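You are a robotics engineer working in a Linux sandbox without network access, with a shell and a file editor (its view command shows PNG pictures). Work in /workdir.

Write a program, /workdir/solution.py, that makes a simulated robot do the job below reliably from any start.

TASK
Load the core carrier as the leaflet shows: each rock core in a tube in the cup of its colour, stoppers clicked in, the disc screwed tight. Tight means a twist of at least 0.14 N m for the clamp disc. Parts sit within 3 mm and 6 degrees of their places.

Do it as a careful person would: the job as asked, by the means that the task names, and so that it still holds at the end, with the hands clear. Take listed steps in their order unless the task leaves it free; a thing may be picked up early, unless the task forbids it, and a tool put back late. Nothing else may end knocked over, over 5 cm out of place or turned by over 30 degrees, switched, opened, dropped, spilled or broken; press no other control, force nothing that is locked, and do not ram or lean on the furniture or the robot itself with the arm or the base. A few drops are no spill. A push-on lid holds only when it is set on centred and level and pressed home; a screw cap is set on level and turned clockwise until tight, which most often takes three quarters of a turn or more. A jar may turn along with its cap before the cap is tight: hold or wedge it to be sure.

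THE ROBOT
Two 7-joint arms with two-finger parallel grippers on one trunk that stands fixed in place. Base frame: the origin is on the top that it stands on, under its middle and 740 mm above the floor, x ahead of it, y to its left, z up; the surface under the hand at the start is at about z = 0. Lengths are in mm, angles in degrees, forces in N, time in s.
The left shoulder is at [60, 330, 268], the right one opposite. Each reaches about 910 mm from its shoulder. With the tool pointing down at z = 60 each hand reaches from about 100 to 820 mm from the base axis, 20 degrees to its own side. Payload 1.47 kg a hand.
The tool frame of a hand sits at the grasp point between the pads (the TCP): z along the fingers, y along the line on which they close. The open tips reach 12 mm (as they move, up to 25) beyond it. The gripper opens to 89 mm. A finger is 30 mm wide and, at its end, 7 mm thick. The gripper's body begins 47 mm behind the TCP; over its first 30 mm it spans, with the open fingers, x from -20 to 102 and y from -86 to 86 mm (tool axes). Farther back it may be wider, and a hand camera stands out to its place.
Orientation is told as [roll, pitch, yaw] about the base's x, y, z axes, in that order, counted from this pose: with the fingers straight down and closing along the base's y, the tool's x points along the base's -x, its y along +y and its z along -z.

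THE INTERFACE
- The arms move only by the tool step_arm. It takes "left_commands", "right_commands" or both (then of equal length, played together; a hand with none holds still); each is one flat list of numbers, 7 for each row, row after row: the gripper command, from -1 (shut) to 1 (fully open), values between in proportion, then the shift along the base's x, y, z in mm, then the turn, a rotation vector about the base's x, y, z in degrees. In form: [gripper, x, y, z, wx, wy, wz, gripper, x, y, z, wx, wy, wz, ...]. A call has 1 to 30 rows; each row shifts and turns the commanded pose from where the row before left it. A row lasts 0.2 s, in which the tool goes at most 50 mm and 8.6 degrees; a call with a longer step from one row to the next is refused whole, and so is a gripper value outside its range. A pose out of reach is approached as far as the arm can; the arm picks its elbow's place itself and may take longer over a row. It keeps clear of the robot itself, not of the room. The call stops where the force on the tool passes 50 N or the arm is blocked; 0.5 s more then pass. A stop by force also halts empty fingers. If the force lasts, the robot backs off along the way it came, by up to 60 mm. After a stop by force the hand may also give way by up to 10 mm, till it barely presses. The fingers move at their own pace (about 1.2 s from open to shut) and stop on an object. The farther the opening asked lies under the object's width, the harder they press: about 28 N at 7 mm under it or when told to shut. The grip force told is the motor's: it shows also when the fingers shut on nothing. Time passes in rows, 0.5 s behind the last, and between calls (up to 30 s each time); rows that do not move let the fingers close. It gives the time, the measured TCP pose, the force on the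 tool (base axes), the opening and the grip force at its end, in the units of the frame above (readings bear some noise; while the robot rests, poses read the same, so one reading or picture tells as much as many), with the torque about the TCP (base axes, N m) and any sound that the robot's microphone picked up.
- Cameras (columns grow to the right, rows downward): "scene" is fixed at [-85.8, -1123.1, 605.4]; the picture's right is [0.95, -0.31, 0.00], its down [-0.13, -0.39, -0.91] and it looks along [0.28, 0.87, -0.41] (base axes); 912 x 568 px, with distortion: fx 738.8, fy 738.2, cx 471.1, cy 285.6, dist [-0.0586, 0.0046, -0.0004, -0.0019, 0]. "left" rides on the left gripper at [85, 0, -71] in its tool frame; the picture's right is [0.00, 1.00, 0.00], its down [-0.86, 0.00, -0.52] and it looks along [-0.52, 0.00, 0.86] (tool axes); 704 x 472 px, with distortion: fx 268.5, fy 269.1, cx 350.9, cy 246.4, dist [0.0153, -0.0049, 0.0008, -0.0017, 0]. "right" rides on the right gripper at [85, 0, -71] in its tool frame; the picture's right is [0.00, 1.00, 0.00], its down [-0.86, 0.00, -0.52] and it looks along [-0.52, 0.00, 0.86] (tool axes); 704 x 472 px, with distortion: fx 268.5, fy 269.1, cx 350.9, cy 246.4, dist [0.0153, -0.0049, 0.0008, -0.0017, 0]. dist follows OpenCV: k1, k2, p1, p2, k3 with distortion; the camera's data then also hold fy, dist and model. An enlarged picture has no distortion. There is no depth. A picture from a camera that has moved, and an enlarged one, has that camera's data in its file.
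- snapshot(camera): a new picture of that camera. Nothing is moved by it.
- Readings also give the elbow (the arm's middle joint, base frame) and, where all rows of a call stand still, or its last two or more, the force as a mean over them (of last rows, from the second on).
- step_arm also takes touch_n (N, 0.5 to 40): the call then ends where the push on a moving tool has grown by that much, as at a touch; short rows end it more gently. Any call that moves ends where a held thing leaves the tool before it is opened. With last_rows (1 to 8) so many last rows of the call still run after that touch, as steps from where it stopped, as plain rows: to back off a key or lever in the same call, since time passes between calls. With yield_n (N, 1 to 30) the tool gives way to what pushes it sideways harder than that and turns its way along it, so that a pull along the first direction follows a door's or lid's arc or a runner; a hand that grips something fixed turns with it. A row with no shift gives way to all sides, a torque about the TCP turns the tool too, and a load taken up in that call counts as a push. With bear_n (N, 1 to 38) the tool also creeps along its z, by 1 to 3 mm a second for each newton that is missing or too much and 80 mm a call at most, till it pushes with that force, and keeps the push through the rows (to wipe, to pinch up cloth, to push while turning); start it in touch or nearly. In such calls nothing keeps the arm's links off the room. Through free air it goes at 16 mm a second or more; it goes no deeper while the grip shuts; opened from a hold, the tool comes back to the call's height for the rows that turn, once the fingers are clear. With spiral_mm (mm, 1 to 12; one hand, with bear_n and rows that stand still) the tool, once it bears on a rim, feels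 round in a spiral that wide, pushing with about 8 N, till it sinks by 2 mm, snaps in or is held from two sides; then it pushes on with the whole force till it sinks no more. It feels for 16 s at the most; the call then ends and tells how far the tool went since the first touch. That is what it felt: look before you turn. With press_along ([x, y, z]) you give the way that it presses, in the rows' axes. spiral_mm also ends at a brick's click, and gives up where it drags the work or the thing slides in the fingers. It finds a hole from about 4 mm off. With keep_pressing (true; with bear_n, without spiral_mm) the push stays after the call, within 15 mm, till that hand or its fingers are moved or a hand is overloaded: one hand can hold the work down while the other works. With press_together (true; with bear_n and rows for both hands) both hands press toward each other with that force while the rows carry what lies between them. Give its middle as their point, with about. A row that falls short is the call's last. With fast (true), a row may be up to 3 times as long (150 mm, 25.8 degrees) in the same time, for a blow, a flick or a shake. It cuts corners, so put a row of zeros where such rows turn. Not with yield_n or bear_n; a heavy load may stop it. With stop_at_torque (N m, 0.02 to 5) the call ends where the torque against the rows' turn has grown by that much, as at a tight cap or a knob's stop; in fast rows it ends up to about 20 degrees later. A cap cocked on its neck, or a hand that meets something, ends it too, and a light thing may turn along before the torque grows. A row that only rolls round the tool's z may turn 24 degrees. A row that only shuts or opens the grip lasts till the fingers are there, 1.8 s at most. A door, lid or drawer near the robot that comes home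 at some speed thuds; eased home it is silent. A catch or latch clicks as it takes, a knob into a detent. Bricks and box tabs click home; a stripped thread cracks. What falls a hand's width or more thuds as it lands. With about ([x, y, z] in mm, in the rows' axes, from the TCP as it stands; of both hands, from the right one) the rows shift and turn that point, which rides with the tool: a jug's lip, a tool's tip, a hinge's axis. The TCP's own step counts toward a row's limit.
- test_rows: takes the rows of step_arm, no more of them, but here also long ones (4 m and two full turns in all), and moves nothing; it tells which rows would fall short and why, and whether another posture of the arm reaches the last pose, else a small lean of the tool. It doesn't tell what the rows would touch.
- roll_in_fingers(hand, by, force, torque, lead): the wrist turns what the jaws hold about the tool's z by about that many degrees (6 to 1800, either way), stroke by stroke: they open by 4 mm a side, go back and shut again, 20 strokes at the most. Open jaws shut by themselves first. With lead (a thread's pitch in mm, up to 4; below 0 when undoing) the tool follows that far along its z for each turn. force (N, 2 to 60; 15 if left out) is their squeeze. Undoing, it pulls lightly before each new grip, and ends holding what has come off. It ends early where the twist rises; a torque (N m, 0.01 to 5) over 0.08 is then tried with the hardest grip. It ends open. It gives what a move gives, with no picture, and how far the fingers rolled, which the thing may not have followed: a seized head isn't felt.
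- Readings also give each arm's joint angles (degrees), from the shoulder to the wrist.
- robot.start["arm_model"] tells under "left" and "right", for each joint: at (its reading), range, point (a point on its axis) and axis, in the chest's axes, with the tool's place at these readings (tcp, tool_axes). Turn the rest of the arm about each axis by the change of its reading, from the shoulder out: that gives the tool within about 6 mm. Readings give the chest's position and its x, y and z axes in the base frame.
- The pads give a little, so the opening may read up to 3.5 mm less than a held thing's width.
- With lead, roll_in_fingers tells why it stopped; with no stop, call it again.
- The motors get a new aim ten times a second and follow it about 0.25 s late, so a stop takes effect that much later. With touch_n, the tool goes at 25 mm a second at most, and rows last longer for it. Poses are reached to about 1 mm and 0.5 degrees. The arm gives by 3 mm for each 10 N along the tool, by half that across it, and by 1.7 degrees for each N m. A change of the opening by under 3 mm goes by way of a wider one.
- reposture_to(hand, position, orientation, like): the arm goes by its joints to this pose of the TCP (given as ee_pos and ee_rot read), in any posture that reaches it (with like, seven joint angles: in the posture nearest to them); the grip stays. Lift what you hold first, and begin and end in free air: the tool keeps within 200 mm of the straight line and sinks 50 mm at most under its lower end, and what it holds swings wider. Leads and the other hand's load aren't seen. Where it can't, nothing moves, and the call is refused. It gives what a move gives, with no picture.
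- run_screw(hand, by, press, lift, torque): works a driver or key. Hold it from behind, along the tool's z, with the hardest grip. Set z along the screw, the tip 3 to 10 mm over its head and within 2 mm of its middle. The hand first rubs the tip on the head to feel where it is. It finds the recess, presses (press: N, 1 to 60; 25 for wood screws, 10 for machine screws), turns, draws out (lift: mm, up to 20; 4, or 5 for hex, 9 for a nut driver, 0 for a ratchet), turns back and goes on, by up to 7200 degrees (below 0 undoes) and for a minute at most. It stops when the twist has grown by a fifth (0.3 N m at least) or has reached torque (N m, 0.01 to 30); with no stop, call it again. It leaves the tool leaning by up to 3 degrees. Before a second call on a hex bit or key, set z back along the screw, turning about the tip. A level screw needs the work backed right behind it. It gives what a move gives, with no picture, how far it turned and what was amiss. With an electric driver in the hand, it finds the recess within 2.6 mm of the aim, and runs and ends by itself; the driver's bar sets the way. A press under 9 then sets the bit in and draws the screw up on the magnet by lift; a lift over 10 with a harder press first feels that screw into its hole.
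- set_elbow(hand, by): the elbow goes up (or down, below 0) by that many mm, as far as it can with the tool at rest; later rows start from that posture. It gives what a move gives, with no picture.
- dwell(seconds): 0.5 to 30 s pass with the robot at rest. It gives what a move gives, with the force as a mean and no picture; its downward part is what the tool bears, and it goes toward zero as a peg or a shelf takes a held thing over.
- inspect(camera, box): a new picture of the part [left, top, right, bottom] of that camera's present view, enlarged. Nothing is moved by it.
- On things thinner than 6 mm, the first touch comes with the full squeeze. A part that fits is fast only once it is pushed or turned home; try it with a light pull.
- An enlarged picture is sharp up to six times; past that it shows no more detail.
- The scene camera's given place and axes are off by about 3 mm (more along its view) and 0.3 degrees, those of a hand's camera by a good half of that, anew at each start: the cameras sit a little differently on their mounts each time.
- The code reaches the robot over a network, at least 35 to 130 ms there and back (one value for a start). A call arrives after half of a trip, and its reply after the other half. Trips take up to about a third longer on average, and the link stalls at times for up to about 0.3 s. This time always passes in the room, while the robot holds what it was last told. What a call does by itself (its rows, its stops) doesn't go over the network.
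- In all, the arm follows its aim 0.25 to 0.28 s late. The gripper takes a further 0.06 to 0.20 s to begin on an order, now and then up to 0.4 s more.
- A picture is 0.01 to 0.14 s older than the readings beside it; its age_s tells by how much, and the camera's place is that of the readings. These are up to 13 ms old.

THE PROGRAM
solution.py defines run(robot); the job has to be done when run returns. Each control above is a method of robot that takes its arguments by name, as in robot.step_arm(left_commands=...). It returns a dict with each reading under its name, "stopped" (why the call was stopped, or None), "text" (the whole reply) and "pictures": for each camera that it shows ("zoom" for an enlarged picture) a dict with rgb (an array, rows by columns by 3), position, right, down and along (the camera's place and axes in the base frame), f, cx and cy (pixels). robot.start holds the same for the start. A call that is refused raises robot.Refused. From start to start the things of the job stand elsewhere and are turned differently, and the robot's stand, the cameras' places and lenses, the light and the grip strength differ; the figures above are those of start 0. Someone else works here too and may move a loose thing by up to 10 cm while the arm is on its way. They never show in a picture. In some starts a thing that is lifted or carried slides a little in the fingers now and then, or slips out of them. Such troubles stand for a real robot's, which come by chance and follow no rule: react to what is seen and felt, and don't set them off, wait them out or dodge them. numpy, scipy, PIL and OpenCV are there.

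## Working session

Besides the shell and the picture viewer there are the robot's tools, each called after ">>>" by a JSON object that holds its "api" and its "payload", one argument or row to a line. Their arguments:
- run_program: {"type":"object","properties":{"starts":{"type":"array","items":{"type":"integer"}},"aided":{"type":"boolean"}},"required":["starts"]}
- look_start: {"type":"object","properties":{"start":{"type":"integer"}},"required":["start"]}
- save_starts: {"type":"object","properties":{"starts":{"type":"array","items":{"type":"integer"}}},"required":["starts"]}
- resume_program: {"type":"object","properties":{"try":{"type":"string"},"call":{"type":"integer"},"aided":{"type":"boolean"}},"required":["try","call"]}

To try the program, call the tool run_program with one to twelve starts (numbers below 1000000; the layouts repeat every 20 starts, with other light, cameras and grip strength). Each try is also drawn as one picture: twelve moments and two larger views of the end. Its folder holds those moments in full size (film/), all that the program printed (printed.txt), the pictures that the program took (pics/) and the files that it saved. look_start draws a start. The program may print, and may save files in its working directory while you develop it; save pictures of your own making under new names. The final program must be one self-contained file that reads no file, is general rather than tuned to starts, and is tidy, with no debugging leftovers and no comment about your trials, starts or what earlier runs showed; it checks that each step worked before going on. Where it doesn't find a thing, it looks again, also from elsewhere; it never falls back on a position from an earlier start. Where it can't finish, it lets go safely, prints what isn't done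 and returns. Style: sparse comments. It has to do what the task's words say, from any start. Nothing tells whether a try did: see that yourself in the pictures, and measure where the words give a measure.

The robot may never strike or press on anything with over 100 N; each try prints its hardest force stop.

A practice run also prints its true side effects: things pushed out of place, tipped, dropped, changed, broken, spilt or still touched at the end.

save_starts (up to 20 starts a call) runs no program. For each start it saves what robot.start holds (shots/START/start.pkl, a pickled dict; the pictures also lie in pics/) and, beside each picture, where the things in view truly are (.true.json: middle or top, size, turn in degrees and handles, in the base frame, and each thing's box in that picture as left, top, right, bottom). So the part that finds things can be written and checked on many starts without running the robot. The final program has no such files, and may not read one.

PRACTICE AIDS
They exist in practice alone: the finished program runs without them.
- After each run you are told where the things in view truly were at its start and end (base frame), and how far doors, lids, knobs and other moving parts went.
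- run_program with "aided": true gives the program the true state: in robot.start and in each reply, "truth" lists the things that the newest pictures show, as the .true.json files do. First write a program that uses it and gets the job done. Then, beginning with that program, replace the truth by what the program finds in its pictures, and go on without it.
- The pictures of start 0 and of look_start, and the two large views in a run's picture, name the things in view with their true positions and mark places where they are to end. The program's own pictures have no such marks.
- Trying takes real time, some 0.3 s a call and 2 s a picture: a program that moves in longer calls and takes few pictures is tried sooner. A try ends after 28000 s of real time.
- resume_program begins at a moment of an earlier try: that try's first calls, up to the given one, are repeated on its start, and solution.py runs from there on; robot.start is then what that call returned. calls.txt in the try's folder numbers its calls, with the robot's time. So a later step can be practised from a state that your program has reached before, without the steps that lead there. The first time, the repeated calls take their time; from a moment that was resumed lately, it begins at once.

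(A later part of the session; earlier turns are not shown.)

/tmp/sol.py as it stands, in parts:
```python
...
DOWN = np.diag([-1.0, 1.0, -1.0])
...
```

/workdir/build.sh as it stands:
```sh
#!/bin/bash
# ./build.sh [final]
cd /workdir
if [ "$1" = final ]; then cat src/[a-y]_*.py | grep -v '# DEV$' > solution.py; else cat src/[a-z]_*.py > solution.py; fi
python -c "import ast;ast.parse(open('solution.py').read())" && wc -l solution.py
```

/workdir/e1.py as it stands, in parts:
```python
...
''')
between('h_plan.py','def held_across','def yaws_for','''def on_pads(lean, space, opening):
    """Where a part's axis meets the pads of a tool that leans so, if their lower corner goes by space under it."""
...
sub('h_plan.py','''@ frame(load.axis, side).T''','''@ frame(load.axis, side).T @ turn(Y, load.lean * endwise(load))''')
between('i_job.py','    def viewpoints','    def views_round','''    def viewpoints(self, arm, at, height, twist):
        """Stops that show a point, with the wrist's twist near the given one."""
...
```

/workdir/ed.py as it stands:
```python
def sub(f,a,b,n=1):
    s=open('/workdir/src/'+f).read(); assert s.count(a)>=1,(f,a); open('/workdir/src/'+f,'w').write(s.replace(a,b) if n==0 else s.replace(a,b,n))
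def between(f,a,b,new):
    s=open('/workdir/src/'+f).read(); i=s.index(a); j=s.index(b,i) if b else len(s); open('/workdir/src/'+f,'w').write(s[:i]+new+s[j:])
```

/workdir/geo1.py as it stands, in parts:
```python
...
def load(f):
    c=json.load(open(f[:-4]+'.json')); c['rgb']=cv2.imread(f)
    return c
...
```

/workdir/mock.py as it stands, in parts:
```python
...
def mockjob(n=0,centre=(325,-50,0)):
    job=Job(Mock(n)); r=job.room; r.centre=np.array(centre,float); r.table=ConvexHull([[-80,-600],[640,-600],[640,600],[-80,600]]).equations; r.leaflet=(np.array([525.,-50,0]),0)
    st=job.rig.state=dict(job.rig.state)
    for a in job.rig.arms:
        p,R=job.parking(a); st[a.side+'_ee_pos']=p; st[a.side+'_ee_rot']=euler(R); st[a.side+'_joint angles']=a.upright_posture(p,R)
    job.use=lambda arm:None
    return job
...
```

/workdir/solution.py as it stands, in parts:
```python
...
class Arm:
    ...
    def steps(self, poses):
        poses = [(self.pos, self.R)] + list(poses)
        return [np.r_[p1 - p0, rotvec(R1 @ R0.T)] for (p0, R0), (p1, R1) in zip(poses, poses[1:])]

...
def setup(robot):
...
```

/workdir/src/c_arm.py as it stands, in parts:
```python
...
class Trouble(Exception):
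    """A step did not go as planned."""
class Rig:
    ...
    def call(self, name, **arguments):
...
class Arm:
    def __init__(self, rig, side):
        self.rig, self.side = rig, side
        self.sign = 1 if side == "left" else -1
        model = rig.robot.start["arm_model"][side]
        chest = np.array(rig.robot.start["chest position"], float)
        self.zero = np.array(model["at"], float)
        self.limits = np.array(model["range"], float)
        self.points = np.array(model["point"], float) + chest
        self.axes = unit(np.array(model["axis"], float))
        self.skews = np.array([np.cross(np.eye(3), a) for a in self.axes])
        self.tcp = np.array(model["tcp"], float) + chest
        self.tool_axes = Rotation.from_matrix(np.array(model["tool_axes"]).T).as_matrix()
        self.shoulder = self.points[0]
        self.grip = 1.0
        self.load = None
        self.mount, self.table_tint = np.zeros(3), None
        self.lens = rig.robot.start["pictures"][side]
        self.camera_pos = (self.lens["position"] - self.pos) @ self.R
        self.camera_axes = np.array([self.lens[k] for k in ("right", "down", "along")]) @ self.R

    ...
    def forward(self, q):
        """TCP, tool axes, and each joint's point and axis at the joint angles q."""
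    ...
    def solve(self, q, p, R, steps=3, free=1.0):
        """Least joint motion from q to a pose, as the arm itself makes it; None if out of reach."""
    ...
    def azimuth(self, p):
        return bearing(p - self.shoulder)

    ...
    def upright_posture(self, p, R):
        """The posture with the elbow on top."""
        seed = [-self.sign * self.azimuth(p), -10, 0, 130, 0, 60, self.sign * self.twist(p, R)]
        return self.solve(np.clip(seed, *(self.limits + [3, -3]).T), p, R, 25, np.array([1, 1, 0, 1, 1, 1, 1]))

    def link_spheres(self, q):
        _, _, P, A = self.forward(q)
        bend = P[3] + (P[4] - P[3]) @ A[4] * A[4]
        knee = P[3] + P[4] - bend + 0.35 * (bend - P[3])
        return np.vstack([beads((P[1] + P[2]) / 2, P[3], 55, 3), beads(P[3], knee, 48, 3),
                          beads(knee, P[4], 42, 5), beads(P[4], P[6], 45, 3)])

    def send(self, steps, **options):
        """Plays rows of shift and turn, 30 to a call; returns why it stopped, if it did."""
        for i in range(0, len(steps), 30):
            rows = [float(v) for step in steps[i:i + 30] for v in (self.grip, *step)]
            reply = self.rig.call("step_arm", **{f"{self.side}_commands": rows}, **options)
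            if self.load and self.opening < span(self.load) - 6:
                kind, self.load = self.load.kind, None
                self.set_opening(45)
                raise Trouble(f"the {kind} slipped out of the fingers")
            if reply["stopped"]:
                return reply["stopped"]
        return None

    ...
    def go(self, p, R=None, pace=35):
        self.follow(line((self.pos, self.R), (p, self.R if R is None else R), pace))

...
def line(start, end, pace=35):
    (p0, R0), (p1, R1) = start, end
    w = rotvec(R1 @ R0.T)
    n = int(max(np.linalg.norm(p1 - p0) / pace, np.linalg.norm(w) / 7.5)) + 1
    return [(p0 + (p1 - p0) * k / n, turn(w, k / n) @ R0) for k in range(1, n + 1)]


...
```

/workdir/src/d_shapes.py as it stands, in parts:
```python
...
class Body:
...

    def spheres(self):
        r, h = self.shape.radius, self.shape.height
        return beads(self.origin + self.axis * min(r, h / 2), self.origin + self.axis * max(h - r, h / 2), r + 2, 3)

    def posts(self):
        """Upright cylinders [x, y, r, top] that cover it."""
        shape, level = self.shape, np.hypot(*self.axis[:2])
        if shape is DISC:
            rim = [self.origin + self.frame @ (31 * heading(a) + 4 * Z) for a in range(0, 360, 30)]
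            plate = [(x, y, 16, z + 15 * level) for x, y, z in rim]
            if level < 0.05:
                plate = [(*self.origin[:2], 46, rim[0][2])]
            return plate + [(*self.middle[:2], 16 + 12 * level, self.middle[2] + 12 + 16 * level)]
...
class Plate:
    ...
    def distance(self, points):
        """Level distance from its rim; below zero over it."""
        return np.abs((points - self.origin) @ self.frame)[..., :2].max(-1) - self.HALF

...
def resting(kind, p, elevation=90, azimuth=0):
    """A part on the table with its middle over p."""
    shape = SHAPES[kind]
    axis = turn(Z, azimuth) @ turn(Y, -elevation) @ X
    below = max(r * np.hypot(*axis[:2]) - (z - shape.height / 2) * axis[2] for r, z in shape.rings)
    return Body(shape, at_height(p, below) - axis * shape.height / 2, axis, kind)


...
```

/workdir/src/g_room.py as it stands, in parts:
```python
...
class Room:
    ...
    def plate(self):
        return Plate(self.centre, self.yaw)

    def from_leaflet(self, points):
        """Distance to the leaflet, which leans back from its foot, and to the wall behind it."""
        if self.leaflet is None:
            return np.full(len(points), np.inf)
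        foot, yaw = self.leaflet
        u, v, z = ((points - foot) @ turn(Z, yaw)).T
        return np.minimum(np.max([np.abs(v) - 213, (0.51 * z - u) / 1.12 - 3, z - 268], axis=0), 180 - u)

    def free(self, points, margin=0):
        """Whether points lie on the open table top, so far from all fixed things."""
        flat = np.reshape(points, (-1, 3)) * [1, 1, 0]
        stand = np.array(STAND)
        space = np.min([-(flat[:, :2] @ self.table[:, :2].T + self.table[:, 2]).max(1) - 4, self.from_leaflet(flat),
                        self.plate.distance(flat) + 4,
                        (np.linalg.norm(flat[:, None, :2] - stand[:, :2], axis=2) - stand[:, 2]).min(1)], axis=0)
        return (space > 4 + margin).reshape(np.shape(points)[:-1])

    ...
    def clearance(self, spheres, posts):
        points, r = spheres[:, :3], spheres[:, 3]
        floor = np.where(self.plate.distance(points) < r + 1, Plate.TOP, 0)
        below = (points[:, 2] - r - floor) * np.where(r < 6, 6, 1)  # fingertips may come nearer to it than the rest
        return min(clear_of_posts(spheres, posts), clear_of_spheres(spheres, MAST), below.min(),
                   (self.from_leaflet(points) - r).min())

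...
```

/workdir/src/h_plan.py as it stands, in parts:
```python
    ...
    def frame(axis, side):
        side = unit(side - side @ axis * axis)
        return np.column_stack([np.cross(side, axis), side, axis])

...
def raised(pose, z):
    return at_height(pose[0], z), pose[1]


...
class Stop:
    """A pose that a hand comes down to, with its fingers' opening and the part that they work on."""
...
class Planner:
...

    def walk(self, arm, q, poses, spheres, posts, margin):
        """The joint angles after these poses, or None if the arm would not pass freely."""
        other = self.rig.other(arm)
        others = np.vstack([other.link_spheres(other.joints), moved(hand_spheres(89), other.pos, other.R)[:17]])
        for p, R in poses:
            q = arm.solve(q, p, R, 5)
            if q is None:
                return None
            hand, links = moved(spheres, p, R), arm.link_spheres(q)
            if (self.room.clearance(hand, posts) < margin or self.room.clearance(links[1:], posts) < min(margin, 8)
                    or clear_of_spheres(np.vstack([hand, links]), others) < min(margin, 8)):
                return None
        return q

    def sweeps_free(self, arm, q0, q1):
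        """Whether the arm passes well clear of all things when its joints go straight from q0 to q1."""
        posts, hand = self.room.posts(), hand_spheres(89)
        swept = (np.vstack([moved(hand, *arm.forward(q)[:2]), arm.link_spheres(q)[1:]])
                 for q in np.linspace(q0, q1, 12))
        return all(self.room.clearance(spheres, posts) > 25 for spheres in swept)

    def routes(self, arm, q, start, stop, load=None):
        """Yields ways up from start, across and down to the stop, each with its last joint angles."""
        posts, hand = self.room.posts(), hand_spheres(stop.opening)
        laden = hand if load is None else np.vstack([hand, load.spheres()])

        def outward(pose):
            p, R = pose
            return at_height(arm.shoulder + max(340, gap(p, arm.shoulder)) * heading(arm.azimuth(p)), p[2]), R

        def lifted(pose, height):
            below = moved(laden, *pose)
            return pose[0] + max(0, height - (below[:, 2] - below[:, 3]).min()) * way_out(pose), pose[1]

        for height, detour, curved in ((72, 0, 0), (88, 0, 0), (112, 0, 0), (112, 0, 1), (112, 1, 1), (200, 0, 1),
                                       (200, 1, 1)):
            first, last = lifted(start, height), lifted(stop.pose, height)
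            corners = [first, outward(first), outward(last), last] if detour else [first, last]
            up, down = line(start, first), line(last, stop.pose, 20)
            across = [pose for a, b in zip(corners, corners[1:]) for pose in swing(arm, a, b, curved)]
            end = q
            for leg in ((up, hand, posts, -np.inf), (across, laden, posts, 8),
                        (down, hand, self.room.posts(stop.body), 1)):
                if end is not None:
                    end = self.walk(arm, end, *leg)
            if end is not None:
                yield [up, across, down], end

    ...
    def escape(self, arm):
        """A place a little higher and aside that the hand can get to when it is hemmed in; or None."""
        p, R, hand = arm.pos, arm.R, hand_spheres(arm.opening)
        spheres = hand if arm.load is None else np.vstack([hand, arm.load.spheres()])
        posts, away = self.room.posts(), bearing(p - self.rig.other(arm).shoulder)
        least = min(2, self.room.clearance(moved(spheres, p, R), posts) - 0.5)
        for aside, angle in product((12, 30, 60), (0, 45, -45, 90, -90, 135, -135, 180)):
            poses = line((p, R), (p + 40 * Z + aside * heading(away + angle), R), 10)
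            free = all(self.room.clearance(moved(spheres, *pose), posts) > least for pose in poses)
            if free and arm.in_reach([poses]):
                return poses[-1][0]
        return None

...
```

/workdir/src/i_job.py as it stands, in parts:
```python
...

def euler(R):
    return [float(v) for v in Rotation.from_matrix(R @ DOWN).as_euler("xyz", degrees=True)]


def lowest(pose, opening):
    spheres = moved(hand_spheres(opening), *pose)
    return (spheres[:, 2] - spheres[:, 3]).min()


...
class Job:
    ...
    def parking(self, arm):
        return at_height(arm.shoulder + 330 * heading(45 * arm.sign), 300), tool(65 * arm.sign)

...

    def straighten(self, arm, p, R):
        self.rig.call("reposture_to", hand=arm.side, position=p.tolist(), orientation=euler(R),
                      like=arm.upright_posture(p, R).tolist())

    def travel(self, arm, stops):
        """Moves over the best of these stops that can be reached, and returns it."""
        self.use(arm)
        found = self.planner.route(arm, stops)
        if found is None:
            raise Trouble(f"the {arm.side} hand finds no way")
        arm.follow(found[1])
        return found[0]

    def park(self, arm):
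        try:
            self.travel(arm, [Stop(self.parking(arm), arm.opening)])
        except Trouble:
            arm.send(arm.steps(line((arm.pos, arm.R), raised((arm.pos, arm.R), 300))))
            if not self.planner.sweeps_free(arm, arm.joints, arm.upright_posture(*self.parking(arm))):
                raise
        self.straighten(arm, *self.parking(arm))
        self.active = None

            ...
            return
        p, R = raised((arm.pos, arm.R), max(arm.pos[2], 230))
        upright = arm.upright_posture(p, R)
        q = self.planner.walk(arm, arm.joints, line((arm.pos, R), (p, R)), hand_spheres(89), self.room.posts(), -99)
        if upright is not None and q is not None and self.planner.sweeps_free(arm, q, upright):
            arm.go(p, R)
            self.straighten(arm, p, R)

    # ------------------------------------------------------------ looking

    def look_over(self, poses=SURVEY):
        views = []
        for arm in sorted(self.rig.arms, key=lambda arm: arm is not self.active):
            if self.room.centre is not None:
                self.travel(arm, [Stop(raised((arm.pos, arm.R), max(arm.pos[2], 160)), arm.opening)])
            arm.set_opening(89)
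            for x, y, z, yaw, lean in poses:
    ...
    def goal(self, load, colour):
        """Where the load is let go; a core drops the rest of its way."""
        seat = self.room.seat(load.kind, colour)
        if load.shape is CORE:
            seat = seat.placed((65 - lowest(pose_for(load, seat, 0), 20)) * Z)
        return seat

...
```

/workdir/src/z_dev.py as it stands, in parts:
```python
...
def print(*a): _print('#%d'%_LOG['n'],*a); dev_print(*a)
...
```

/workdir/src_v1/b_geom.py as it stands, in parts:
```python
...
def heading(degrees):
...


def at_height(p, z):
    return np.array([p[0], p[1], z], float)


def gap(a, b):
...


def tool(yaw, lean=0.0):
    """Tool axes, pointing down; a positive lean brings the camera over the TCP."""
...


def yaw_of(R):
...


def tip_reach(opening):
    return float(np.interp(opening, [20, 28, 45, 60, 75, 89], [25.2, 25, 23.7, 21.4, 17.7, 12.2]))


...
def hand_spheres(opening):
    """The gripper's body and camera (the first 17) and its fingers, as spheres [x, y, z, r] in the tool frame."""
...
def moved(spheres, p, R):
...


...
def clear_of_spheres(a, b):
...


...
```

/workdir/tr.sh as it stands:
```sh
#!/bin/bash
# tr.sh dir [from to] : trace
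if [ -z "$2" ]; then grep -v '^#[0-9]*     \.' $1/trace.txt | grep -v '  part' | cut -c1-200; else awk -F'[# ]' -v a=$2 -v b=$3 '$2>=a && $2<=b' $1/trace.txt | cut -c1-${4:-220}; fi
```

```bash
cd /workdir && python - <<'E'
from ed import *
sub('c_arm.py','''        self.limits = np.array(model["range"], float)
''','''        self.limits = np.array(model["range"], float)
        self.limits[5, 0] = -45  # farther over, the wrist has flipped and soon has no way on
''')
between('h_plan.py','    def walk(self','    def routes(self','''    def spaces(self, arm, q, hand, posts):
        """The room round these spheres of the hand, and round the rest of the arm, at the joint angles q."""
        other, links = self.rig.other(arm), arm.link_spheres(q)
        others = np.vstack([other.link_spheres(other.joints), moved(hand_spheres(89), other.pos, other.R)[:17]])
        return (self.room.clearance(hand, posts),
                min(self.room.clearance(links[1:], posts), clear_of_spheres(np.vstack([hand, links]), others)))

    def walk(self, arm, q, poses, spheres, posts, margin):
        """The joint angles after these poses, or None if the arm would not pass freely."""
        other = self.rig.other(arm)
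        others = np.vstack([other.link_spheres(other.joints), moved(hand_spheres(89), other.pos, other.R)[:17]])
        for p, R in poses:
            q = arm.solve(q, p, R, 5)
            if q is None:
                return None
            hand, links = moved(spheres, p, R), arm.link_spheres(q)
            if (self.room.clearance(hand, posts) < margin or self.room.clearance(links[1:], posts) < min(margin, 8)
                    or clear_of_spheres(np.vstack([hand, links]), others) < min(margin, 8)):
                return None
        return q

    def sweeps_free(self, arm, q0, q1):
        """Whether the arm passes well clear of all things when its joints go straight from q0 to q1."""
        posts, hand = self.room.posts(), hand_spheres(89)
        swept = (np.vstack([moved(hand, *arm.forward(q)[:2]), arm.link_spheres(q)[1:]])
                 for q in np.linspace(q0, q1, 12))
        return all(self.room.clearance(spheres, posts) > 25 for spheres in swept)

''')
between('h_plan.py','    def spaces(self','    def walk(self','')
between('h_plan.py','    def walk(self','    def routes(self','''    def walk(self, arm, q, poses, spheres, posts, margin):
        """The joint angles after these poses, or None if the arm would not pass freely."""
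        others = self.rig.other(arm).spheres()
        for p, R in poses:
            q = arm.solve(q, p, R, 5)
            if q is None:
                return None
            hand, links = moved(spheres, p, R), arm.link_spheres(q)
            if (self.room.clearance(hand, posts) < margin or self.room.clearance(links[1:], posts) < min(margin, 8)
                    or clear_of_spheres(np.vstack([hand, links]), others) < min(margin, 8)):
                return None
        return q

    def sweep(self, arm, postures):
        """The room that the arm has at each of these postures."""
        posts, spheres, others = self.room.posts(), arm.laden(), self.rig.other(arm).spheres()
        for q in postures:
            hand, links = moved(spheres, *arm.forward(q)[:2]), arm.link_spheres(q)
            whole = np.vstack([hand, links[1:]])
            yield min(self.room.clearance(whole, posts), clear_of_spheres(whole, others),
                      clear_of_spheres(hand, links[:4]) + 20)

    def joint_route(self, arm, goal):
        """Postures in short steps to the goal, with the wrist unwound wherever there is room for that; or None."""
        q, dice = arm.joints, np.random.default_rng()
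        least = next(self.sweep(arm, [q])) - 1
        for spread in np.linspace(0, 40, 300):
            first = np.clip(q + dice.normal(0, spread, 7), *(arm.limits + [4, -4]).T)
            corners = [q, first, np.r_[first[:4], goal[4:]], goal]
            path = [step for a, b in zip(corners, corners[1:])
                    for step in np.linspace(a, b, 4 * int(np.abs(b - a).max() / 24) + 5)[1:]]
            if all(room > min(25, least + 2 * i) for i, room in enumerate(self.sweep(arm, path))):
                return path[3::4]
        return None

''')
sub('h_plan.py','''            return at_height(arm.shoulder + max(340, gap(p, arm.shoulder)) * heading(arm.azimuth(p)), p[2]), R
''','''            p = at_height(arm.shoulder + max(340, gap(p, arm.shoulder)) * heading(arm.azimuth(p)), p[2])
            return p, tool(yaw_of(R))
''')
sub('h_plan.py','''        p, R, hand = arm.pos, arm.R, hand_spheres(arm.opening)
        spheres = hand if arm.load is None else np.vstack([hand, arm.load.spheres()])
''','''        p, R, spheres = arm.pos, arm.R, arm.laden()
''')
sub('c_arm.py','''    def send(self''','''    def spheres(self):
        return np.vstack([self.link_spheres(self.joints), moved(hand_spheres(89), self.pos, self.R)[:17]])

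    def laden(self):
        """The hand and what it holds, in the tool frame."""
        hand = hand_spheres(self.opening)
        return hand if self.load is None else np.vstack([hand, self.load.spheres()])

    def reposture(self, p, R, like):
        self.rig.call("reposture_to", hand=self.side, position=p.tolist(), orientation=euler(R), like=like.tolist())

    def send(self''')
between('i_job.py','def euler(R)','def lowest','')
sub('b_geom.py','def tip_reach','''def euler(R):
    return [float(v) for v in Rotation.from_matrix(R @ DOWN).as_euler("xyz", degrees=True)]


def tip_reach''')
between('i_job.py','    def straighten(self','    def travel(self','''    def straighten(self, arm, p, R):
        arm.reposture(p, R, arm.upright_posture(p, R))

''')
between('i_job.py','    def park(self','    # ------------------------------------------------------------ looking','''    def unwind(self, arm):
        """Takes the hand to its parking place by its joints, for when no straight way leads on."""
        postures = self.planner.joint_route(arm, arm.upright_posture(*self.parking(arm)))
        if postures is None:
            raise Trouble(f"the {arm.side} hand is hemmed in")
        for q in postures:
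            arm.reposture(*arm.forward(q)[:2], q)

    def park(self, arm):
        try:
            self.travel(arm, [Stop(self.parking(arm), arm.opening)])
        except Trouble:
            self.unwind(arm)
        self.straighten(arm, *self.parking(arm))
        self.active = None

    def use(self, arm):
        """Makes room for this arm, and brings its elbow back on top if that has wandered."""
        if self.active not in (None, arm):
            self.park(self.active)
        self.active = arm
        if abs(arm.joints[2]) < 45 or arm.load:
            return
        p, R = raised((arm.pos, arm.R), max(arm.pos[2], 230))
        upright = arm.upright_posture(p, R)
        q = self.planner.walk(arm, arm.joints, line((arm.pos, R), (p, R)), hand_spheres(89), self.room.posts(), -99)
        if upright is not None and q is not None and min(self.planner.sweep(arm, np.linspace(q, upright, 12))) > 25:
            arm.go(p, R)
            self.straighten(arm, p, R)

''')
E
grep -n "sweeps_free" src/*; grep -n -A22 "def withdraw" src/i_job.py; head -20 vt.py
```

```text
554:    def withdraw(self):
555-        """Puts down what is still held, if need be right under the hand, and takes the hand clear."""
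556-        arm = self.active
557-        for attempt in range(6):
558-            if self.active is None:
559-                return
560-            try:
561-                aside = self.planner.escape(arm) if attempt else None
562-                if aside is not None:
563-                    arm.feel(aside)
564-                if arm.load and attempt > 3:
565-                    arm.feel(at_height(arm.pos, 26), newton=3)
566-                    self.let_go(arm)
567-                if arm.load:
568-                    self.set_down(arm)
569-                self.park(arm)
570-            except Trouble as trouble:
571-                print(f"Trying again: {trouble}")
572-
573-    def undone(self):
574-        steps = [f"{step} in the {colour} cup" for i, step in enumerate(("tube", "core", "stopper"))
575-                 for colour, count in self.room.filled.items() if count <= i]
576-        return steps + ["disc screwed tight"] * (not self.room.clamped)
import json,glob,sys,time,os
exec(compile(''.join(open(f).read() for f in sorted(glob.glob('/workdir/src/[a-y]_*.py'))).replace('dev_call(self, name, arguments, reply)','pass'),'all','exec'))
np.set_printoptions(precision=2,suppress=True,linewidth=160)
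KIND={'core tube':'tube','tube stopper':'stopper','clamp disc':'disc','red rock core':'red','green rock core':'green','black rock core':'black','white rock core':'white'}
def dev_print(*a): pass
def loadpic(f):
    c=json.load(open(f[:-4]+'.json')); c['rgb']=cv2.imread(f)[...,::-1]; return c
def metas(d):
    J=json.load(open(d+'/views.json')); fs=sorted([f for f in glob.glob(d+'/pics/*.png') if not os.path.basename(f).startswith('000')],key=lambda f:int(os.path.basename(f).split('_')[0]))
    for e,f in zip(J,fs): e['file']=f; e['zoom']='zoom' in f
    return J
def mkview(e,mount=None):
    v=View(loadpic(e['file']),np.array(e['p']),np.array(e['R']),e['opening'],np.array(e['mount'] if mount is None else mount),None if e['table'] is None else np.array(e['table'])); v.meta=e; return v
def view_at(d,n): return mkview(min(metas(d),key=lambda e:abs(e['n']-n)))
PAL=np.array([[40,0,40],[200,140,90],[220,220,220],[0,0,0],[0,180,0],[0,0,220],[0,140,255],[0,230,230],[255,0,255]],np.uint8)
def bgr(v): return np.ascontiguousarray(v.rgb[...,::-1].astype(np.uint8))
def draw(view,bodies,im=None,col=(255,0,255),z=1,blockers=()):
    if im is None: im=cv2.resize(bgr(view),None,fx=z,fy=z,interpolation=cv2.INTER_CUBIC)
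    for u,v in (view.project(Outline(view,bodies,blockers).points)+.5)*z-.5: cv2.circle(im,(int(round(u)),int(round(v))),0,col,1 if z==1 else 2)
    return im
```

```bash
cd /workdir && python - <<'E'
from ed import *
sub('g_room.py','''    def free(self, points, margin=0):''','''    def from_edge(self, points):
        return -(points[..., :2] @ self.table[:, :2].T + self.table[:, 2]).max(-1)

    def free(self, points, margin=0):''')
sub('g_room.py','''        space = np.min([-(flat[:, :2] @ self.table[:, :2].T + self.table[:, 2]).max(1) - 4, self.from_leaflet(flat),
                        self.plate.distance(flat) + 4,
''','''        space = np.min([self.from_edge(flat) - 4, self.from_leaflet(flat), self.plate.distance(flat) + 4,
''')
sub('i_job.py','''                if arm.load and attempt > 3:
''','''                if arm.load and attempt == 2:
                    self.unwind(arm)
                if arm.load and attempt > 3 and self.room.from_edge(arm.pos) > 30:
''')
E
cat > t18.py <<'E'
from mock import *
job=mockjob(118,(275,0,0)); r=job.room; a=job.rig.arms[0]; r.leaflet=(np.array([447.5,37,0]),-3)
r.parts=[resting(k,np.array([x,y,0.])) for k,x,y in [('tube',310,200),('red',28,-91),('black',71,-222),('white',167,49),('green',173,-30),('stopper',32,114),('stopper',244,118),('stopper',287,-98),('stopper',276,-177),('disc',267,-279)]]
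for q in ([12.7,38.1,39.1,102.7,153.5,-94.7,-175.2],[-88,-29,149,140,31,-30,6],[43,-24,-37,176,-17,59,12],[-27,-35,114,133,50,44,-30],[26,50,37,100,87,100,-20]):
    q=np.array(q,float); p,R=a.forward(q)[:2]; st=job.rig.state; st['left_ee_pos']=p; st['left_ee_rot']=euler(R); st['left_joint angles']=q; st['left_opening']=38
    print(p,next(job.planner.sweep(a,[q])))
    for _ in range(3):
        t=time.time(); P=job.planner.joint_route(a,a.upright_posture(*job.parking(a))); print(round(time.time()-t,1),P and (len(P),np.round(list(job.planner.sweep(a,P))),round(max(a.forward(x)[0][2] for x in P))))
E
python t18.py; python mock.py | cut -c1-150 | head -21
```

```text
[313.51 188.21 183.38] 98.06400177680695
0.5 (13, array([ 91.,  74., 100.,  38.,  34.,  83., 113., 120., 120., 106.,  50., 120., 122.]), 342)
0.6 (13, array([103.,  82., 119.,  79.,  93., 119., 119., 119., 119., 119.,  63., 109., 122.]), 400)
0.9 (13, array([ 83.,  65.,  81.,  50.,  54., 102., 119., 119., 119.,  68.,  54., 118., 122.]), 300)
[422.36 -89.92  99.81] 24.106397752127624
0.8 (16, array([116., 133., 132., 132., 132., 132., 132., 132., 132., 133.,  80.,  52.,  66., 121., 126., 122.]), 885)
0.6 (14, array([ 42.,  55.,  65.,  71.,  86., 109.,  63.,  44.,  89.,  69.,  87., 124., 123., 122.]), 410)
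0.3 (14, array([129., 129., 129., 129., 129.,  86.,  32.,  46.,  67.,  77.,  76., 122., 124., 122.]), 428)
[143.19 309.91  31.43] 4.499077161876643
0.3 (12, array([ 99.,  96.,  93.,  98.,  88.,  88.,  92.,  61.,  92., 119., 120., 122.]), 300)
0.4 (13, array([ 49.,  51.,  48.,  61.,  61.,  57.,  53.,  43.,  27.,  71., 111., 122., 122.]), 300)
0.3 (13, array([ 22.,  33.,  42.,  46.,  55.,  64.,  74.,  59.,  27.,  68., 108., 121., 122.]), 300)
[ 88.68 -99.54  32.37] 3.8431813601192886
0.2 (12, array([ 63.,  50.,  59.,  58.,  47.,  28.,  52., 103., 119., 120., 121., 122.]), 304)
0.3 (12, array([110., 102.,  72.,  57.,  39.,  26.,  51., 116., 121., 121., 122., 122.]), 300)
0.5 (14, array([ 39.,  52.,  39.,  33.,  34.,  43.,  60.,  82.,  97.,  86.,  92., 125., 124., 122.]), 300)
[ 167.41 -239.14  308.66] 58.487983650438
1.4 (12, array([ 84.,  84.,  81.,  93., 117., 117., 117., 100.,  81.,  35., 117., 122.]), 450)
1.4 (11, array([113., 124., 124., 124., 124., 124.,  98.,  75.,  56., 132., 122.]), 547)
1.8 (12, array([114., 125., 125., 125., 125., 125., 125., 125., 125.,  47., 119., 122.]), 610)
tube 90 0 (300, 150) 1.9 ('left', array([-0.,  0., 61.]), array([ 0.,  0., -1.]), 'lean', 0, 43, 52, np.True_)
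tube 0 30 (300, 150) 0.7 ('left', array([20.16,  0.  , 43.54]), array([-0.71,  0.  , -0.71]), 'lean', 45, 43, 0, np.True_)
tube -90 0 (300, 150) 1.6 ('right', array([27.85,  0.  , -6.5 ]), array([-0.82,  0.  ,  0.57]), 'lean', 55, 43, 0, np.True_)
red 0 0 (325, 24) 0.8 ('left', array([-7.89, 22.  , 18.28]), array([-0., -1., -0.]), 'lean', 20, 53, 0, np.True_)
tube 0 0 (325, 27) 0.6 ('left', array([-17.85,   0.  ,  39.82]), array([ 0.82,  0.  , -0.57]), 'lean', 35, 43, 0, np.True_)
stopper 0 0 (325, 28) 0.8 ('left', array([ 0.  ,  9.5 , 17.78]), array([-0., -1., -0.]), 'lean', 20, 28, 0, np.True_)
stopper 32 40 (300, 150) 0.8 ('left', array([-5.94,  0.  , 31.41]), array([ 0.42,  0.  , -0.91]), 'lean', 33, 44, 0, np.True_)
stopper -90 0 (300, 150) 1.5 ('right', array([-0.99,  0.  , 15.47]), array([-0.82,  0.  ,  0.57]), 'lean', 55, 44, 0, np.True_)
disc 90 0 (300, -250) 0.8 ('right', array([-0.  ,  0.  , 31.69]), array([ 0.,  0., -1.]), 'lean', 0, 47, 23, np.True_)
disc 70 0 (300, -250) 0.7 ('right', array([-0.  ,  0.  , 31.69]), array([ 0.,  0., -1.]), 'lean', 20, 47, 23, np.True_)
red 0 90 (251, -50) 0.7 ('right', array([-7.89, 22.  , 18.28]), array([-0., -1., -0.]), 'lean', 20, 53, 0, np.True_)
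red 0 0 (325, 4.5) 0.9 ('right', array([ -8.  , -22.  ,  16.18]), array([0., 1., 0.]), 'lean', 0, 53, 0, np.True_)
tube 0 0 (325, 9) 0.7 ('right', array([  0.  , -29.  ,  10.11]), array([0., 1., 0.]), 'lean', 0, 67, 0, np.True_)
stopper 90 0 (325, -3) 0.4 None
stopper 90 0 (325, 4) 0.8 ('right', array([-8.  ,  0.  , 33.92]), array([ 0.,  0., -1.]), 'lean', 0, 38, 62, np.True_)
stopper 0 0 (325, 3) 0.9 ('right', array([-8. , -9.5, 13.2]), array([0., 1., 0.]), 'lean', 0, 28, 0, np.True_)
stopper 0 90 (325, 3) 0.5 ('left', array([ 0.9 ,  0.  , 35.08]), array([-0.57,  0.  , -0.82]), 'lean', 55, 38, 0, np.True_)
red 90 0 (325, -5) 0.4 None
red 0 90 (512, -50) 0.6 ('right', array([ -8.  , -22.  ,  16.18]), array([0., 1., 0.]), 'lean', 0, 53, 0, np.True_)
red 0 90 (66, 0) 0.6 ('left', array([ 3.6 , 22.  , 23.42]), array([-0., -1., -0.]), 'lean', 40, 53, 0, np.True_)
None
```

```bash
cd /workdir && python - <<'E'
from ed import *
between('h_plan.py','    def sweep(self','    def routes(self','''    def sweep(self, arm, postures):
        """The room that the arm has at each of these postures, within the space that it works in."""
        posts, spheres, others = self.room.posts(), arm.laden(), self.rig.other(arm).spheres()
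        for q in postures:
            p, R = arm.forward(q)[:2]
            hand, links = moved(spheres, p, R), arm.link_spheres(q)
            whole = np.vstack([hand, links[1:]])
            yield min(self.room.clearance(whole, posts), clear_of_spheres(whole, others),
                      clear_of_spheres(hand, links[:4]) + 20, 500 - p[2], 750 - abs(p[1]), p[0] + 80)

    def joint_route(self, arm, goal):
        """Postures in short steps to the goal, with the wrist unwound wherever there is room for that; or None."""
        q, dice = arm.joints, np.random.default_rng()
        least = next(self.sweep(arm, [q])) - 1
        for spread in np.linspace(0, 40, 300):
            first = np.clip(q + dice.normal(0, spread, 7), *(arm.limits + [4, -4]).T)
            corners = [q, first, np.r_[first[:4], goal[4:]], goal]
            path = [step for a, b in zip(corners, corners[1:])
                    for step in np.linspace(a, b, 8 * int(np.abs(b - a).max() / 24) + 9)[1:]]
            if all(room > min(25, least + i) for i, room in enumerate(self.sweep(arm, path))):
                return path[7::8]
        return None

''')
sub('i_job.py','''        postures = self.planner.joint_route(''','''        arm.send(arm.steps(line((arm.pos, arm.R), raised((arm.pos, arm.R), max(arm.pos[2], 200)))))
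        postures = self.planner.joint_route(''')
E
python t18.py | cut -c1-150
cat > ex_118b.py <<'E'
def run(robot):
    job=setup(robot); a=job.rig.arms[0]; job.room.leaflet=(np.array([447.5,37,0]),-3)
    job.park(a); print(a.pos,a.joints)
E
./build.sh && cat ex_118.py ex_118b.py >> solution.py
```

```text
[313.51 188.21 183.38] 98.06400177680695
1.1 (12, array([ 80.,  45.,  68.,  71., 104., 117., 110., 101.,  85.,  58., 109., 122.]), 300)
1.2 (13, array([ 89.,  91.,  99.,  43.,  43.,  91., 123., 123., 123.,  63.,  61., 127., 122.]), 302)
0.9 (12, array([ 97.,  81.,  93.,  63., 112., 112., 105., 115., 116.,  52.,  99., 122.]), 388)
[422.36 -89.92  99.81] 24.106397752127624
1.0 (16, array([ 37.,  64.,  64.,  57.,  58.,  66.,  83.,  90.,  42.,  68.,  47.,  60., 101., 122., 122., 122.]), 412)
0.6 (16, array([ 64., 126., 126., 126., 103., 102.,  74.,  33.,  50.,  34.,  58.,  66.,  85., 124., 123., 122.]), 436)
1.1 (15, array([ 36.,  61.,  46.,  49.,  66.,  79.,  48.,  66.,  89.,  57.,  50.,  98., 130., 126., 122.]), 381)
[143.19 309.91  31.43] 4.499077161876643
0.6 (12, array([ 45.,  61.,  67.,  63.,  63.,  63.,  63.,  49.,  86., 120., 122., 122.]), 300)
0.2 (13, array([ 81.,  64.,  45.,  48.,  64.,  57.,  49.,  43.,  35.,  78., 116., 122., 122.]), 300)
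0.3 (13, array([ 85.,  84.,  89.,  95.,  88.,  80.,  77.,  67.,  36.,  74., 111., 120., 122.]), 300)
[ 88.68 -99.54  32.37] 3.8431813601192886
0.4 (11, array([ 88.,  77.,  56.,  53.,  66.,  76.,  88., 114., 117., 120., 122.]), 324)
0.6 (12, array([ 21.,  29.,  29.,  29.,  29.,  29.,  29.,  29., 107., 113., 117., 122.]), 331)
0.4 (11, array([ 64.,  64.,  64.,  64.,  64.,  57.,  64., 115., 118., 120., 122.]), 322)
[ 167.41 -239.14  308.66] 58.487983650438
2.3 (11, array([110.,  55., 107., 118., 118., 115.,  88.,  72.,  30., 117., 122.]), 445)
2.6 (12, array([ 37.,  43.,  73.,  77.,  81., 100., 120., 120.,  85.,  58., 131., 122.]), 457)
2.4 (10, array([ 43., 103., 114., 114., 114.,  96.,  78.,  25., 105., 122.]), 457)
2050 solution.py
```

>>> {"api": "resume_program", "payload": {
  "try": "039_start118",
  "call": 313,
  "aided": true
}}

```text
start 118: the program ran to its end; ended at 440 s after 16 calls; force stops 0; side effects: none; picture: runs/042_start118/film.png
truly, at the start (base frame, mm): core tube middle [148.0, 154.0, 29.0], turned -141.0 degrees; red rock core middle [28.0, -91.0, 22.0], turned 42.0 degrees; core tube middle [293.0, 252.0, 29.0], turned -98.0 degrees; black rock core middle [71.0, -222.0, 22.0], turned 20.0 degrees; core tube middle [327.0, 142.0, 29.0], turned -10.0 degrees; white rock core middle [167.0, 49.0, 22.0], turned 62.0 degrees; core tube middle [380.0, 363.0, 29.0], turned 116.0 degrees; green rock core middle [173.0, -30.0, 22.0], turned -158.0 degrees; tube stopper middle [32.0, 114.0, 10.0], turned -172.0 degrees; tube stopper middle [244.0, 118.0, 10.0], turned -61.0 degrees; tube stopper middle [287.0, -98.0, 10.0], turned 71.0 degrees; tube stopper middle [276.0, -177.0, 10.0], turned -98.0 degrees; clamp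 disc middle [267.0, -279.0, 12.0], turned 102.0 degrees; core carrier leaflet middle [534.0, 37.0, 133.0], turned -93.0 degrees
truly, at the end (base frame, mm): core tube middle [249.0, -25.0, 35.0], turned 144.0 degrees; red rock core middle [28.0, -91.0, 22.0], turned 42.0 degrees; core tube middle [300.0, -26.0, 35.0], turned -142.0 degrees; black rock core middle [71.0, -222.0, 22.0], turned 20.0 degrees; core tube middle [310.0, 200.0, 29.0], turned 75.0 degrees; white rock core middle [167.0, 49.0, 22.0], turned 62.0 degrees; core tube middle [250.0, 26.0, 35.0], turned 56.0 degrees; green rock core middle [173.0, -30.0, 22.0], turned -158.0 degrees; tube stopper middle [32.0, 114.0, 10.0], turned -172.0 degrees; tube stopper middle [244.0, 118.0, 10.0], turned -61.0 degrees; tube stopper middle [287.0, -98.0, 10.0], turned 71.0 degrees; tube stopper middle [276.0, -177.0, 10.0], turned -98.0 degrees; clamp disc middle [267.0, -279.0, 12.0], turned 102.0 degrees
#0 (array([447.5, -35. ,   0. ]), np.float64(-2.0))
#16 [293.3 563.1 299.7] [ -44.8  -29.3   -0.2  132.5    0.    76.8 -160.2]
```

```bash
cd /workdir && ./tr.sh runs/042_start118 0 20 170; cp solution.py /tmp/x.py; ./build.sh final >/dev/null; diff <(sed -n '1,$p' final_2.py) solution.py | wc -l; cat src/f_find.py
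```

```text
#0 (array([447.5, -35. ,   0. ]), np.float64(-2.0))
#1     . step_a l 1  419.00 [313.2 188.8 185.9] [ -0.4 -44.7 120.3] F [0.1 0.5 0.5] 38.4 [  12   38   39  103  154  -95 -175]  
#2     . repost l 0 {'hand': 'left'} 421.40 [346.8  93.2 160.3] [ -4.3 -18.7 119.6] F [0.8 0.8 0.2] 38.4 [  16   35   43   97  151  -78 -172]  
#3     . repost l 0 {'hand': 'left'} 422.50 [377.4 -30.6 182.8] [ -5.7   8.4 115.9] F [ 0.2 -0.1 -0.6] 38.4 [  21   30   44   92  150  -60 -170]  
#4     . repost l 0 {'hand': 'left'} 423.70 [ 385.4 -160.4  258.9] [ -6.8  34.9 110. ] F [-0.3  0.1  0.3] 38.4 [  26   26   45   86  148  -42 -168]  
#5     . repost l 0 {'hand': 'left'} 424.90 [ 457.2 -213.8  314.4] [-35.3  46.2  80.2] F [-0.6  0.1  0.8] 38.4 [  29   25   41   85  131  -24 -171]  
#6     . repost l 0 {'hand': 'left'} 426.10 [ 471.5 -271.8  382.4] [-64.   42.5  43.8] F [0.  0.4 0.6] 38.4 [  32   24   36   87  106   -6 -163]  
#7     . repost l 0 {'hand': 'left'} 427.40 [ 431.8 -322.5  429.6] [-76.2  29.   16.6] F [ 0.3 -0.2 -0.1] 38.4 [  29   25   41   86   87    9 -166]  
#8     . repost l 0 {'hand': 'left'} 428.60 [ 362.  -346.3  432.9] [-72.8  13.8  -3.9] F [-0.4 -0.8  0.9] 38.4 [  30   25   38   85   66   27 -165]  
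#9     . repost l 0 {'hand': 'left'} 429.90 [ 296.3 -331.8  388.8] [-59.1   3.8 -22.1] F [ 0.2  0.1 -0.3] 38.4 [  28   26   42   86   43   43 -163]  
#10     . repost l 0 {'hand': 'left'} 431.10 [ 265.9 -276.6  321. ] [-38.7   1.8 -37.9] F [ 0.2 -0.2  0.7] 38.4 [  28   25   42   86   22   59 -162]  
#11     . repost l 0 {'hand': 'left'} 432.40 [ 283.4 -189.8  262.2] [-14.7   7.2 -47.8] F [ 0.9  0.  -0.4] 38.4 [  28   25   41   86    0   77 -160]  
#12     . repost l 0 {'hand': 'left'} 434.30 [449.4  -1.  268.8] [ -4.1   6.  -20.8] F [-0.3  0.2  1.4] 38.4 [  10   12   31   97    0   77 -160]  
#13     . repost l 0 {'hand': 'left'} 435.50 [500.9 234.6 285.6] [1.6 3.5 8.2] F [-0.9  0.3  0.2] 38.4 [  -5   -2   17  109    0   77 -160]  
#14     . repost l 0 {'hand': 'left'} 437.40 [434.3 441.1 300.1] [ 3.4  0.9 36.8] F [ 0.4 -0.3 -0.9] 38.4 [ -28  -16   11  121    0   77 -160]  
#15     . repost l 0 {'hand': 'left'} 438.70 [292.7 562.9 300. ] [ 0.   0.  64.7] F [-0.3 -1.  -0.1] 38.4 [ -45  -29    0  132    0   77 -160]  
#16     . repost l 0 {'hand': 'left'} 439.50 [293.3 563.1 299.7] [-0.1  0.  64.8] F [ 0.2 -0.5  0.2] 38.4 [ -45  -29    0  132    0   77 -160]  
#16 [293.3 563.1 299.7] [ -44.8  -29.3   -0.2  132.5    0.    76.8 -160.2]
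109


# ---------------------------------------------------------------- finding things

class Plan:
    """Several views laid over level planes, on a grid of the table."""
    STEP = 2.5

    def __init__(self, views, low, high):
        self.views, self.layers = views, {}
        x, y = (np.arange(a, b, self.STEP) for a, b in zip(low, high))
        self.grid = np.dstack([*np.meshgrid(x, y, indexing="ij"), np.zeros((len(x), len(y)))])

    def layer(self, z):
        if z not in self.layers:
            self.layers[z] = np.stack([view.labels_at(self.grid + z * Z) for view in self.views])
        return self.layers[z]

    def spread(self, image, inner, outer):
        a = np.arange(-int(outer / self.STEP), int(outer / self.STEP) + 1) * self.STEP
        r = np.hypot(*np.meshgrid(a, a))
        kernel = ((r >= inner) & (r <= outer)).astype(np.float32)
        return cv2.filter2D(image.astype(np.float32), -1, kernel / kernel.sum(), borderType=cv2.BORDER_CONSTANT)

    def share(self, label, z, inner, outer):
        """The share of a ring at height z that has this label, over all views that see it."""
        layer = self.layer(z)
        seen = self.spread((layer > 0).sum(0), inner, outer)
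        return self.spread((layer == label).sum(0), inner, outer) / seen.clip(0.6)

    def bare(self):
        """Where the table top itself was seen."""
        return (self.layer(0) == LABELS.index("table")).sum(0) > 0.3 * (self.layer(0) > 0).sum(0)

    def peaks(self, image, least, apart):
        tops = (image == ndimage.maximum_filter(image, int(apart / self.STEP))) & (image > least)
        found = []
        for i, j in sorted(np.argwhere(tops), key=lambda ij: -image[tuple(ij)]):
            if all(gap(self.grid[i, j], p) > apart / 2 for p in found):
                found.append(self.grid[i, j])
        return found


def find_carrier(plan):
    rims = {colour: plan.share(label_of(colour), 26, 14.5, 19.5) for colour in CUPS}
    best = (0, None, None)
    for yaw in range(0, 360, 4):
        total = 1
        for colour, at in CUPS.items():
            offset = np.round((turn(Z, yaw) @ at)[:2] / plan.STEP).astype(int)
            total = total * np.roll(rims[colour], -offset, (0, 1))
        at = np.unravel_index(total.argmax(), total.shape)
        best = max(best, (total[at] ** 0.25, plan.grid[at], wrap(yaw)), key=lambda b: b[0])
    return best[1:] if best[0] > 0.35 else None


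def find_table(plan):
    """The lines [a, b, c] that bound the table top, where a x + b y + c < 0."""
    patches, _ = ndimage.label(ndimage.binary_opening(plan.bare(), iterations=2))
    largest = patches == np.bincount(patches[patches > 0], minlength=2).argmax()
    return ConvexHull(plan.grid[largest][:, :2]).equations


def find_leaflet(plan):
    """The middle of the leaflet's foot, a pale line 420 mm long behind bare table, and its yaw."""
    bare = plan.bare().astype(np.float32)
    pale = plan.share(LABELS.index("grey"), 0, 0, 3) * (1 - bare)
    half, best = int(210 / plan.STEP), (0, None, None)
    for yaw in np.arange(-20, 20.1, 1):
        kernel = np.zeros((2 * half + 1,) * 2, np.float32)
        dx, dy = (np.round(half * f(np.radians(yaw))).astype(int) for f in (np.sin, np.cos))
        cv2.line(kernel, (half - dy, half + dx), (half + dy, half - dx), 1.0)
        step = np.roll(pale, -2, 0) * np.roll(bare, 2, 0)
        total = cv2.filter2D(step, -1, kernel / kernel.sum(), borderType=cv2.BORDER_CONSTANT)
        total[:np.searchsorted(plan.grid[:, 0, 0], 200)] = 0
        total *= plan.spread(pale, 0, 3).clip(0.99) * np.roll(plan.spread(pale, 0, 30), -16, 0).clip(0.3, 0.5) * 2
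        at = np.unravel_index(total.argmax(), total.shape)
        best = max(best, (total[at], plan.grid[at], yaw), key=lambda b: b[0])
    return best[1:] if best[0] > 0.3 else None


def label_share(view, body, label, blockers=()):
    """How much of the body's middle shows this label in the view; None if it is not in sight."""
    shape = body.shape
    heights = {TUBE: (2, 3) if abs(body.axis[2]) > 0.9 else (8, 54),
               DISC: (3, 4), CORE: (4, 43), STOPPER: (10, 18)}[shape]
    r = 32 if shape is DISC else 0.55 * shape.radius
    local = np.array([r * heading(a) + z * Z for a in range(0, 360, 45) for z in np.linspace(*heights, 4)])
    points = local @ body.frame.T + body.origin
    labels = view.labels_at(points)
    for blocker in blockers:
        labels[blocker.hides(points, view.eye)] = 0
    if (labels > 0).mean() < 0.4:
        return None
    return float((labels == label).sum() / (labels > 0).sum())


def seen_empty(view, body):
    return view.scale(body.middle) > 0.5 and (label_share(view, body, LABELS.index("table")) or 0) > 0.75


def confirm(views, body, reach, blockers):
    """The body where the nearest views agree on its outline, scored by outline and colour."""
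    views = [view for view in views if view.labels_at(body.spheres()[:, :3]).any()]
    views.sort(key=lambda view: np.linalg.norm(view.eye - body.middle))
    near = [b for b in blockers if gap(b.middle, body.middle) < 150]
    outlines = [o for o in (Outline(view, [body], near) for view in views[:5]) if o.seen > 0.6][:3]
    if not outlines:
        return body
    a = np.linspace(-reach, reach, 2 * min(reach, 13) + 1)
    shifts = np.array([(i, j, 0) for i in a for j in a])
    scores = [o.match(o.points + shifts[:, None], 0.6).reshape(len(a), -1) for o in outlines]
    loose = np.sort([ndimage.maximum_filter(s, 3).ravel() for s in scores], axis=0)[-2:].mean(0)
    best = (loose + np.mean(scores, axis=0).ravel()).argmax()
    body = body.placed(shifts[best])
    shares = sorted(label_share(o.view, body, label_of(body.kind), near) or 0 for o in outlines)
    body.score = float(loose[best] * min(1, np.mean(shares[-2:]) / 0.6))
    body.detail = outlines[0].view.focal[0] / np.linalg.norm(outlines[0].view.eye - body.middle)
    return body


def credible(body):
    return body.score > (0.38 if body.shape is TUBE else 0.5)


def find_parts(plan, allowed, blockers):
    """All parts that stand upright at allowed places."""
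    bare, found = plan.bare(), []
    for kind, shape in SHAPES.items():
        label = label_of(kind)
        if shape is TUBE:
            colour = (plan.share(label, 4, 0, 11) + plan.share(label, 56, 10.5, 14.5)) / 2 + 0.1
        elif shape is DISC:
            colour = plan.share(label, 4, 26, 44)
        else:
            heights = (4, 18, 43) if shape is CORE else (12, 18)
            colour = np.mean([plan.share(label, z, 0, shape.radius) for z in heights], axis=0)
        colour *= plan.spread(bare, shape.radius + 5, shape.radius + 12) > 0.2
        for p in [p for p in plan.peaks(colour, 0.35, 25) if allowed(p)][:25]:
            found.append(confirm(plan.views, resting(kind, p), 7, blockers))
    return separate(filter(credible, found), lambda b: b.score)


def identify(views, kind, p, blockers, reach=6):
    """A part near p, in those of its resting poses which the views may show; the best first."""
    shape, found = SHAPES[kind], []
    for elevation in RESTS[shape]:
        azimuths = [0] if abs(elevation) == 90 else range(0, 180 if shape is CORE else 360, 10)
        tried = [confirm(views, resting(kind, p, elevation, a), reach, blockers) for a in azimuths]
        best = max(tried, key=lambda b: b.score)
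        found += [best] + sorted((b for b in tried if b.axis @ best.axis < 0.5), key=lambda b: b.score)[-1:]
    lying = [b for b in found if abs(b.axis[2]) < 0.99]
    turned = [confirm(views, b.turned(turn(Z, a)), 2, blockers) for b in lying for a in (-3, 3)]
    return distinct(found + turned)


def distinct(bodies):
    """The best of each group of bodies in much the same pose; the best first."""
    kept = []
    for body in sorted(bodies, key=lambda b: -b.score):
        if all(body.axis @ b.axis < 0.95 or np.linalg.norm(body.middle - b.middle) > 8 for b in kept):
            kept.append(body)
    return kept


def lookalikes(kind):
    return [other for other in SHAPES if label_of(other) == label_of(kind)]


def recognise(views, body, blockers, reach):
    """The part on the table that near views show best at about this body's place."""
    guesses = [b for kind in lookalikes(body.kind) for b in identify(views, kind, body.middle, blockers, reach)[:4]]
    found = [locate(views, b, 0, blockers) for b in guesses if b.score > 0.15]
    dev_print("recognise", body.kind, body.middle, [(b.kind, round(b.tilt), round(b.score, 2)) for b in found])  # DEV
    return max(found, key=lambda b: b.score, default=replace(body, score=0.0))


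def scrutinise(views, body, known):
    """The same for views from several sides, which also tell a part that leans or lies on others."""
    blind = [view.without_edges(known) for view in views]
    flat = weighed(blind, recognise(blind, body, known, 12), known)
    if len(views) < 2:
        return flat
    best = max((weighed(blind, locate(blind, b, 0, known, True), known) for b in (flat, body)), key=lambda b: b.score)
    if best.score < 0.45:
        best = max(best, find_astray(views, body, 24, [body.middle[2]], known), key=lambda b: b.score)
    dev_print("free", best.tilt, best.middle, best.score)  # DEV
    alike = best.axis @ flat.axis > 0.996 and np.linalg.norm(best.middle - flat.middle) < 4.5
    return flat if flat.score > 0 and (alike or flat.score > best.score - 0.03) else best


def weighed(views, body, known):
    """The body with its score cut if its colour is wrong, and to nothing if it could not rest so."""
    shares = [label_share(view, body, label_of(body.kind), known) for view in views]
    colour = max([share for share in shares if share is not None and body.shape is not TUBE], default=1)
    return replace(body, score=body.score * min(1, 0.4 + colour) * can_rest(body, known))


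def convincing(body):
    return body.score > (0.28 if body.studied else 0.36)


def find_astray(views, part, reach, heights, known):
    """The best fit of a part in any pose round its place, e.g. leaning on others."""
    shape, found = part.shape, []
    views = [view.without_edges(known) for view in views]
    a = np.arange(-reach, reach + 1, 2.0)
    axes = [turn(Z, azimuth) @ turn(Y, tilt) @ Z for tilt in range(0, 91 if shape is CORE else 181, 15)
            for azimuth in np.linspace(0, 360, round(24 * np.sin(np.radians(tilt))) or 1, endpoint=False)]
    for z in heights:
        middle = at_height(part.middle, z)
        grid = middle + np.stack(np.meshgrid(a, a, np.arange(-12, 13, 3.0)), -1).reshape(len(a), -1, 3)
        places = [view.project(grid) for view in views]
        for axis in axes:
            body = replace(part, origin=middle - axis * shape.height / 2, axis=axis)
            match = np.mean([Outline(view, [body]).match_all(middle, uv) for view, uv in zip(views, places)], axis=0)
            body = replace(body.placed(grid.reshape(-1, 3)[match.argmax()] - middle), score=match.max())
            found.append(body)
    found = islice((body for body in distinct(found) if can_rest(body, known, 6)), 14)
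    found = [weighed(views, locate(views, body, 0, known, True), known) for body in found]
    dev_print("astray", part.kind, [(b.middle.round().tolist(), round(b.tilt), round(b.score, 2)) for b in distinct(found)[:5]])  # DEV
    return max(found, key=lambda b: b.score, default=replace(part, score=0.0))


def find_fallen(plan, kind, allowed, blockers):
    """What may be a part of this kind in any resting pose, at the patches of its colour in the plan."""
    shape = SHAPES[kind]
    patches = (plan.share(label_of(kind), 4 if shape is DISC else shape.radius, 0, 3) > 0.6) & allowed(plan.grid)
    spots = plan.peaks(plan.spread(patches, 0, 1.3 * shape.radius) + plan.spread(patches, 0, 30), 0.3, 40)
    found = [identify(plan.views, kind, p, blockers, 5 + shape.height // 4)[0] for p in spots[:8]]
    dev_print("fallen", kind, [(b.middle.round().tolist(), round(b.tilt), round(b.score, 2)) for b in found])  # DEV
    return [body for body in separate(found, lambda b: b.score) if body.score > 0.2][:4]


def separate(bodies, merit):
    """Of bodies that overlap, the best."""
    kept = []
    for body in sorted(bodies, key=merit, reverse=True):
        if all(gap(body.middle, b.middle) > 0.85 * (body.shape.radius + b.shape.radius) for b in kept):
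            kept.append(body)
    return kept
```

```bash
cd /workdir && sed -i 's/^DROP=.*/DROP=(.4,.4,.4,0); DROP_AT=(50,300); SEED=5; ABORT=3/' src/z_dev.py && ./build.sh
```

```text
2050 solution.py
```

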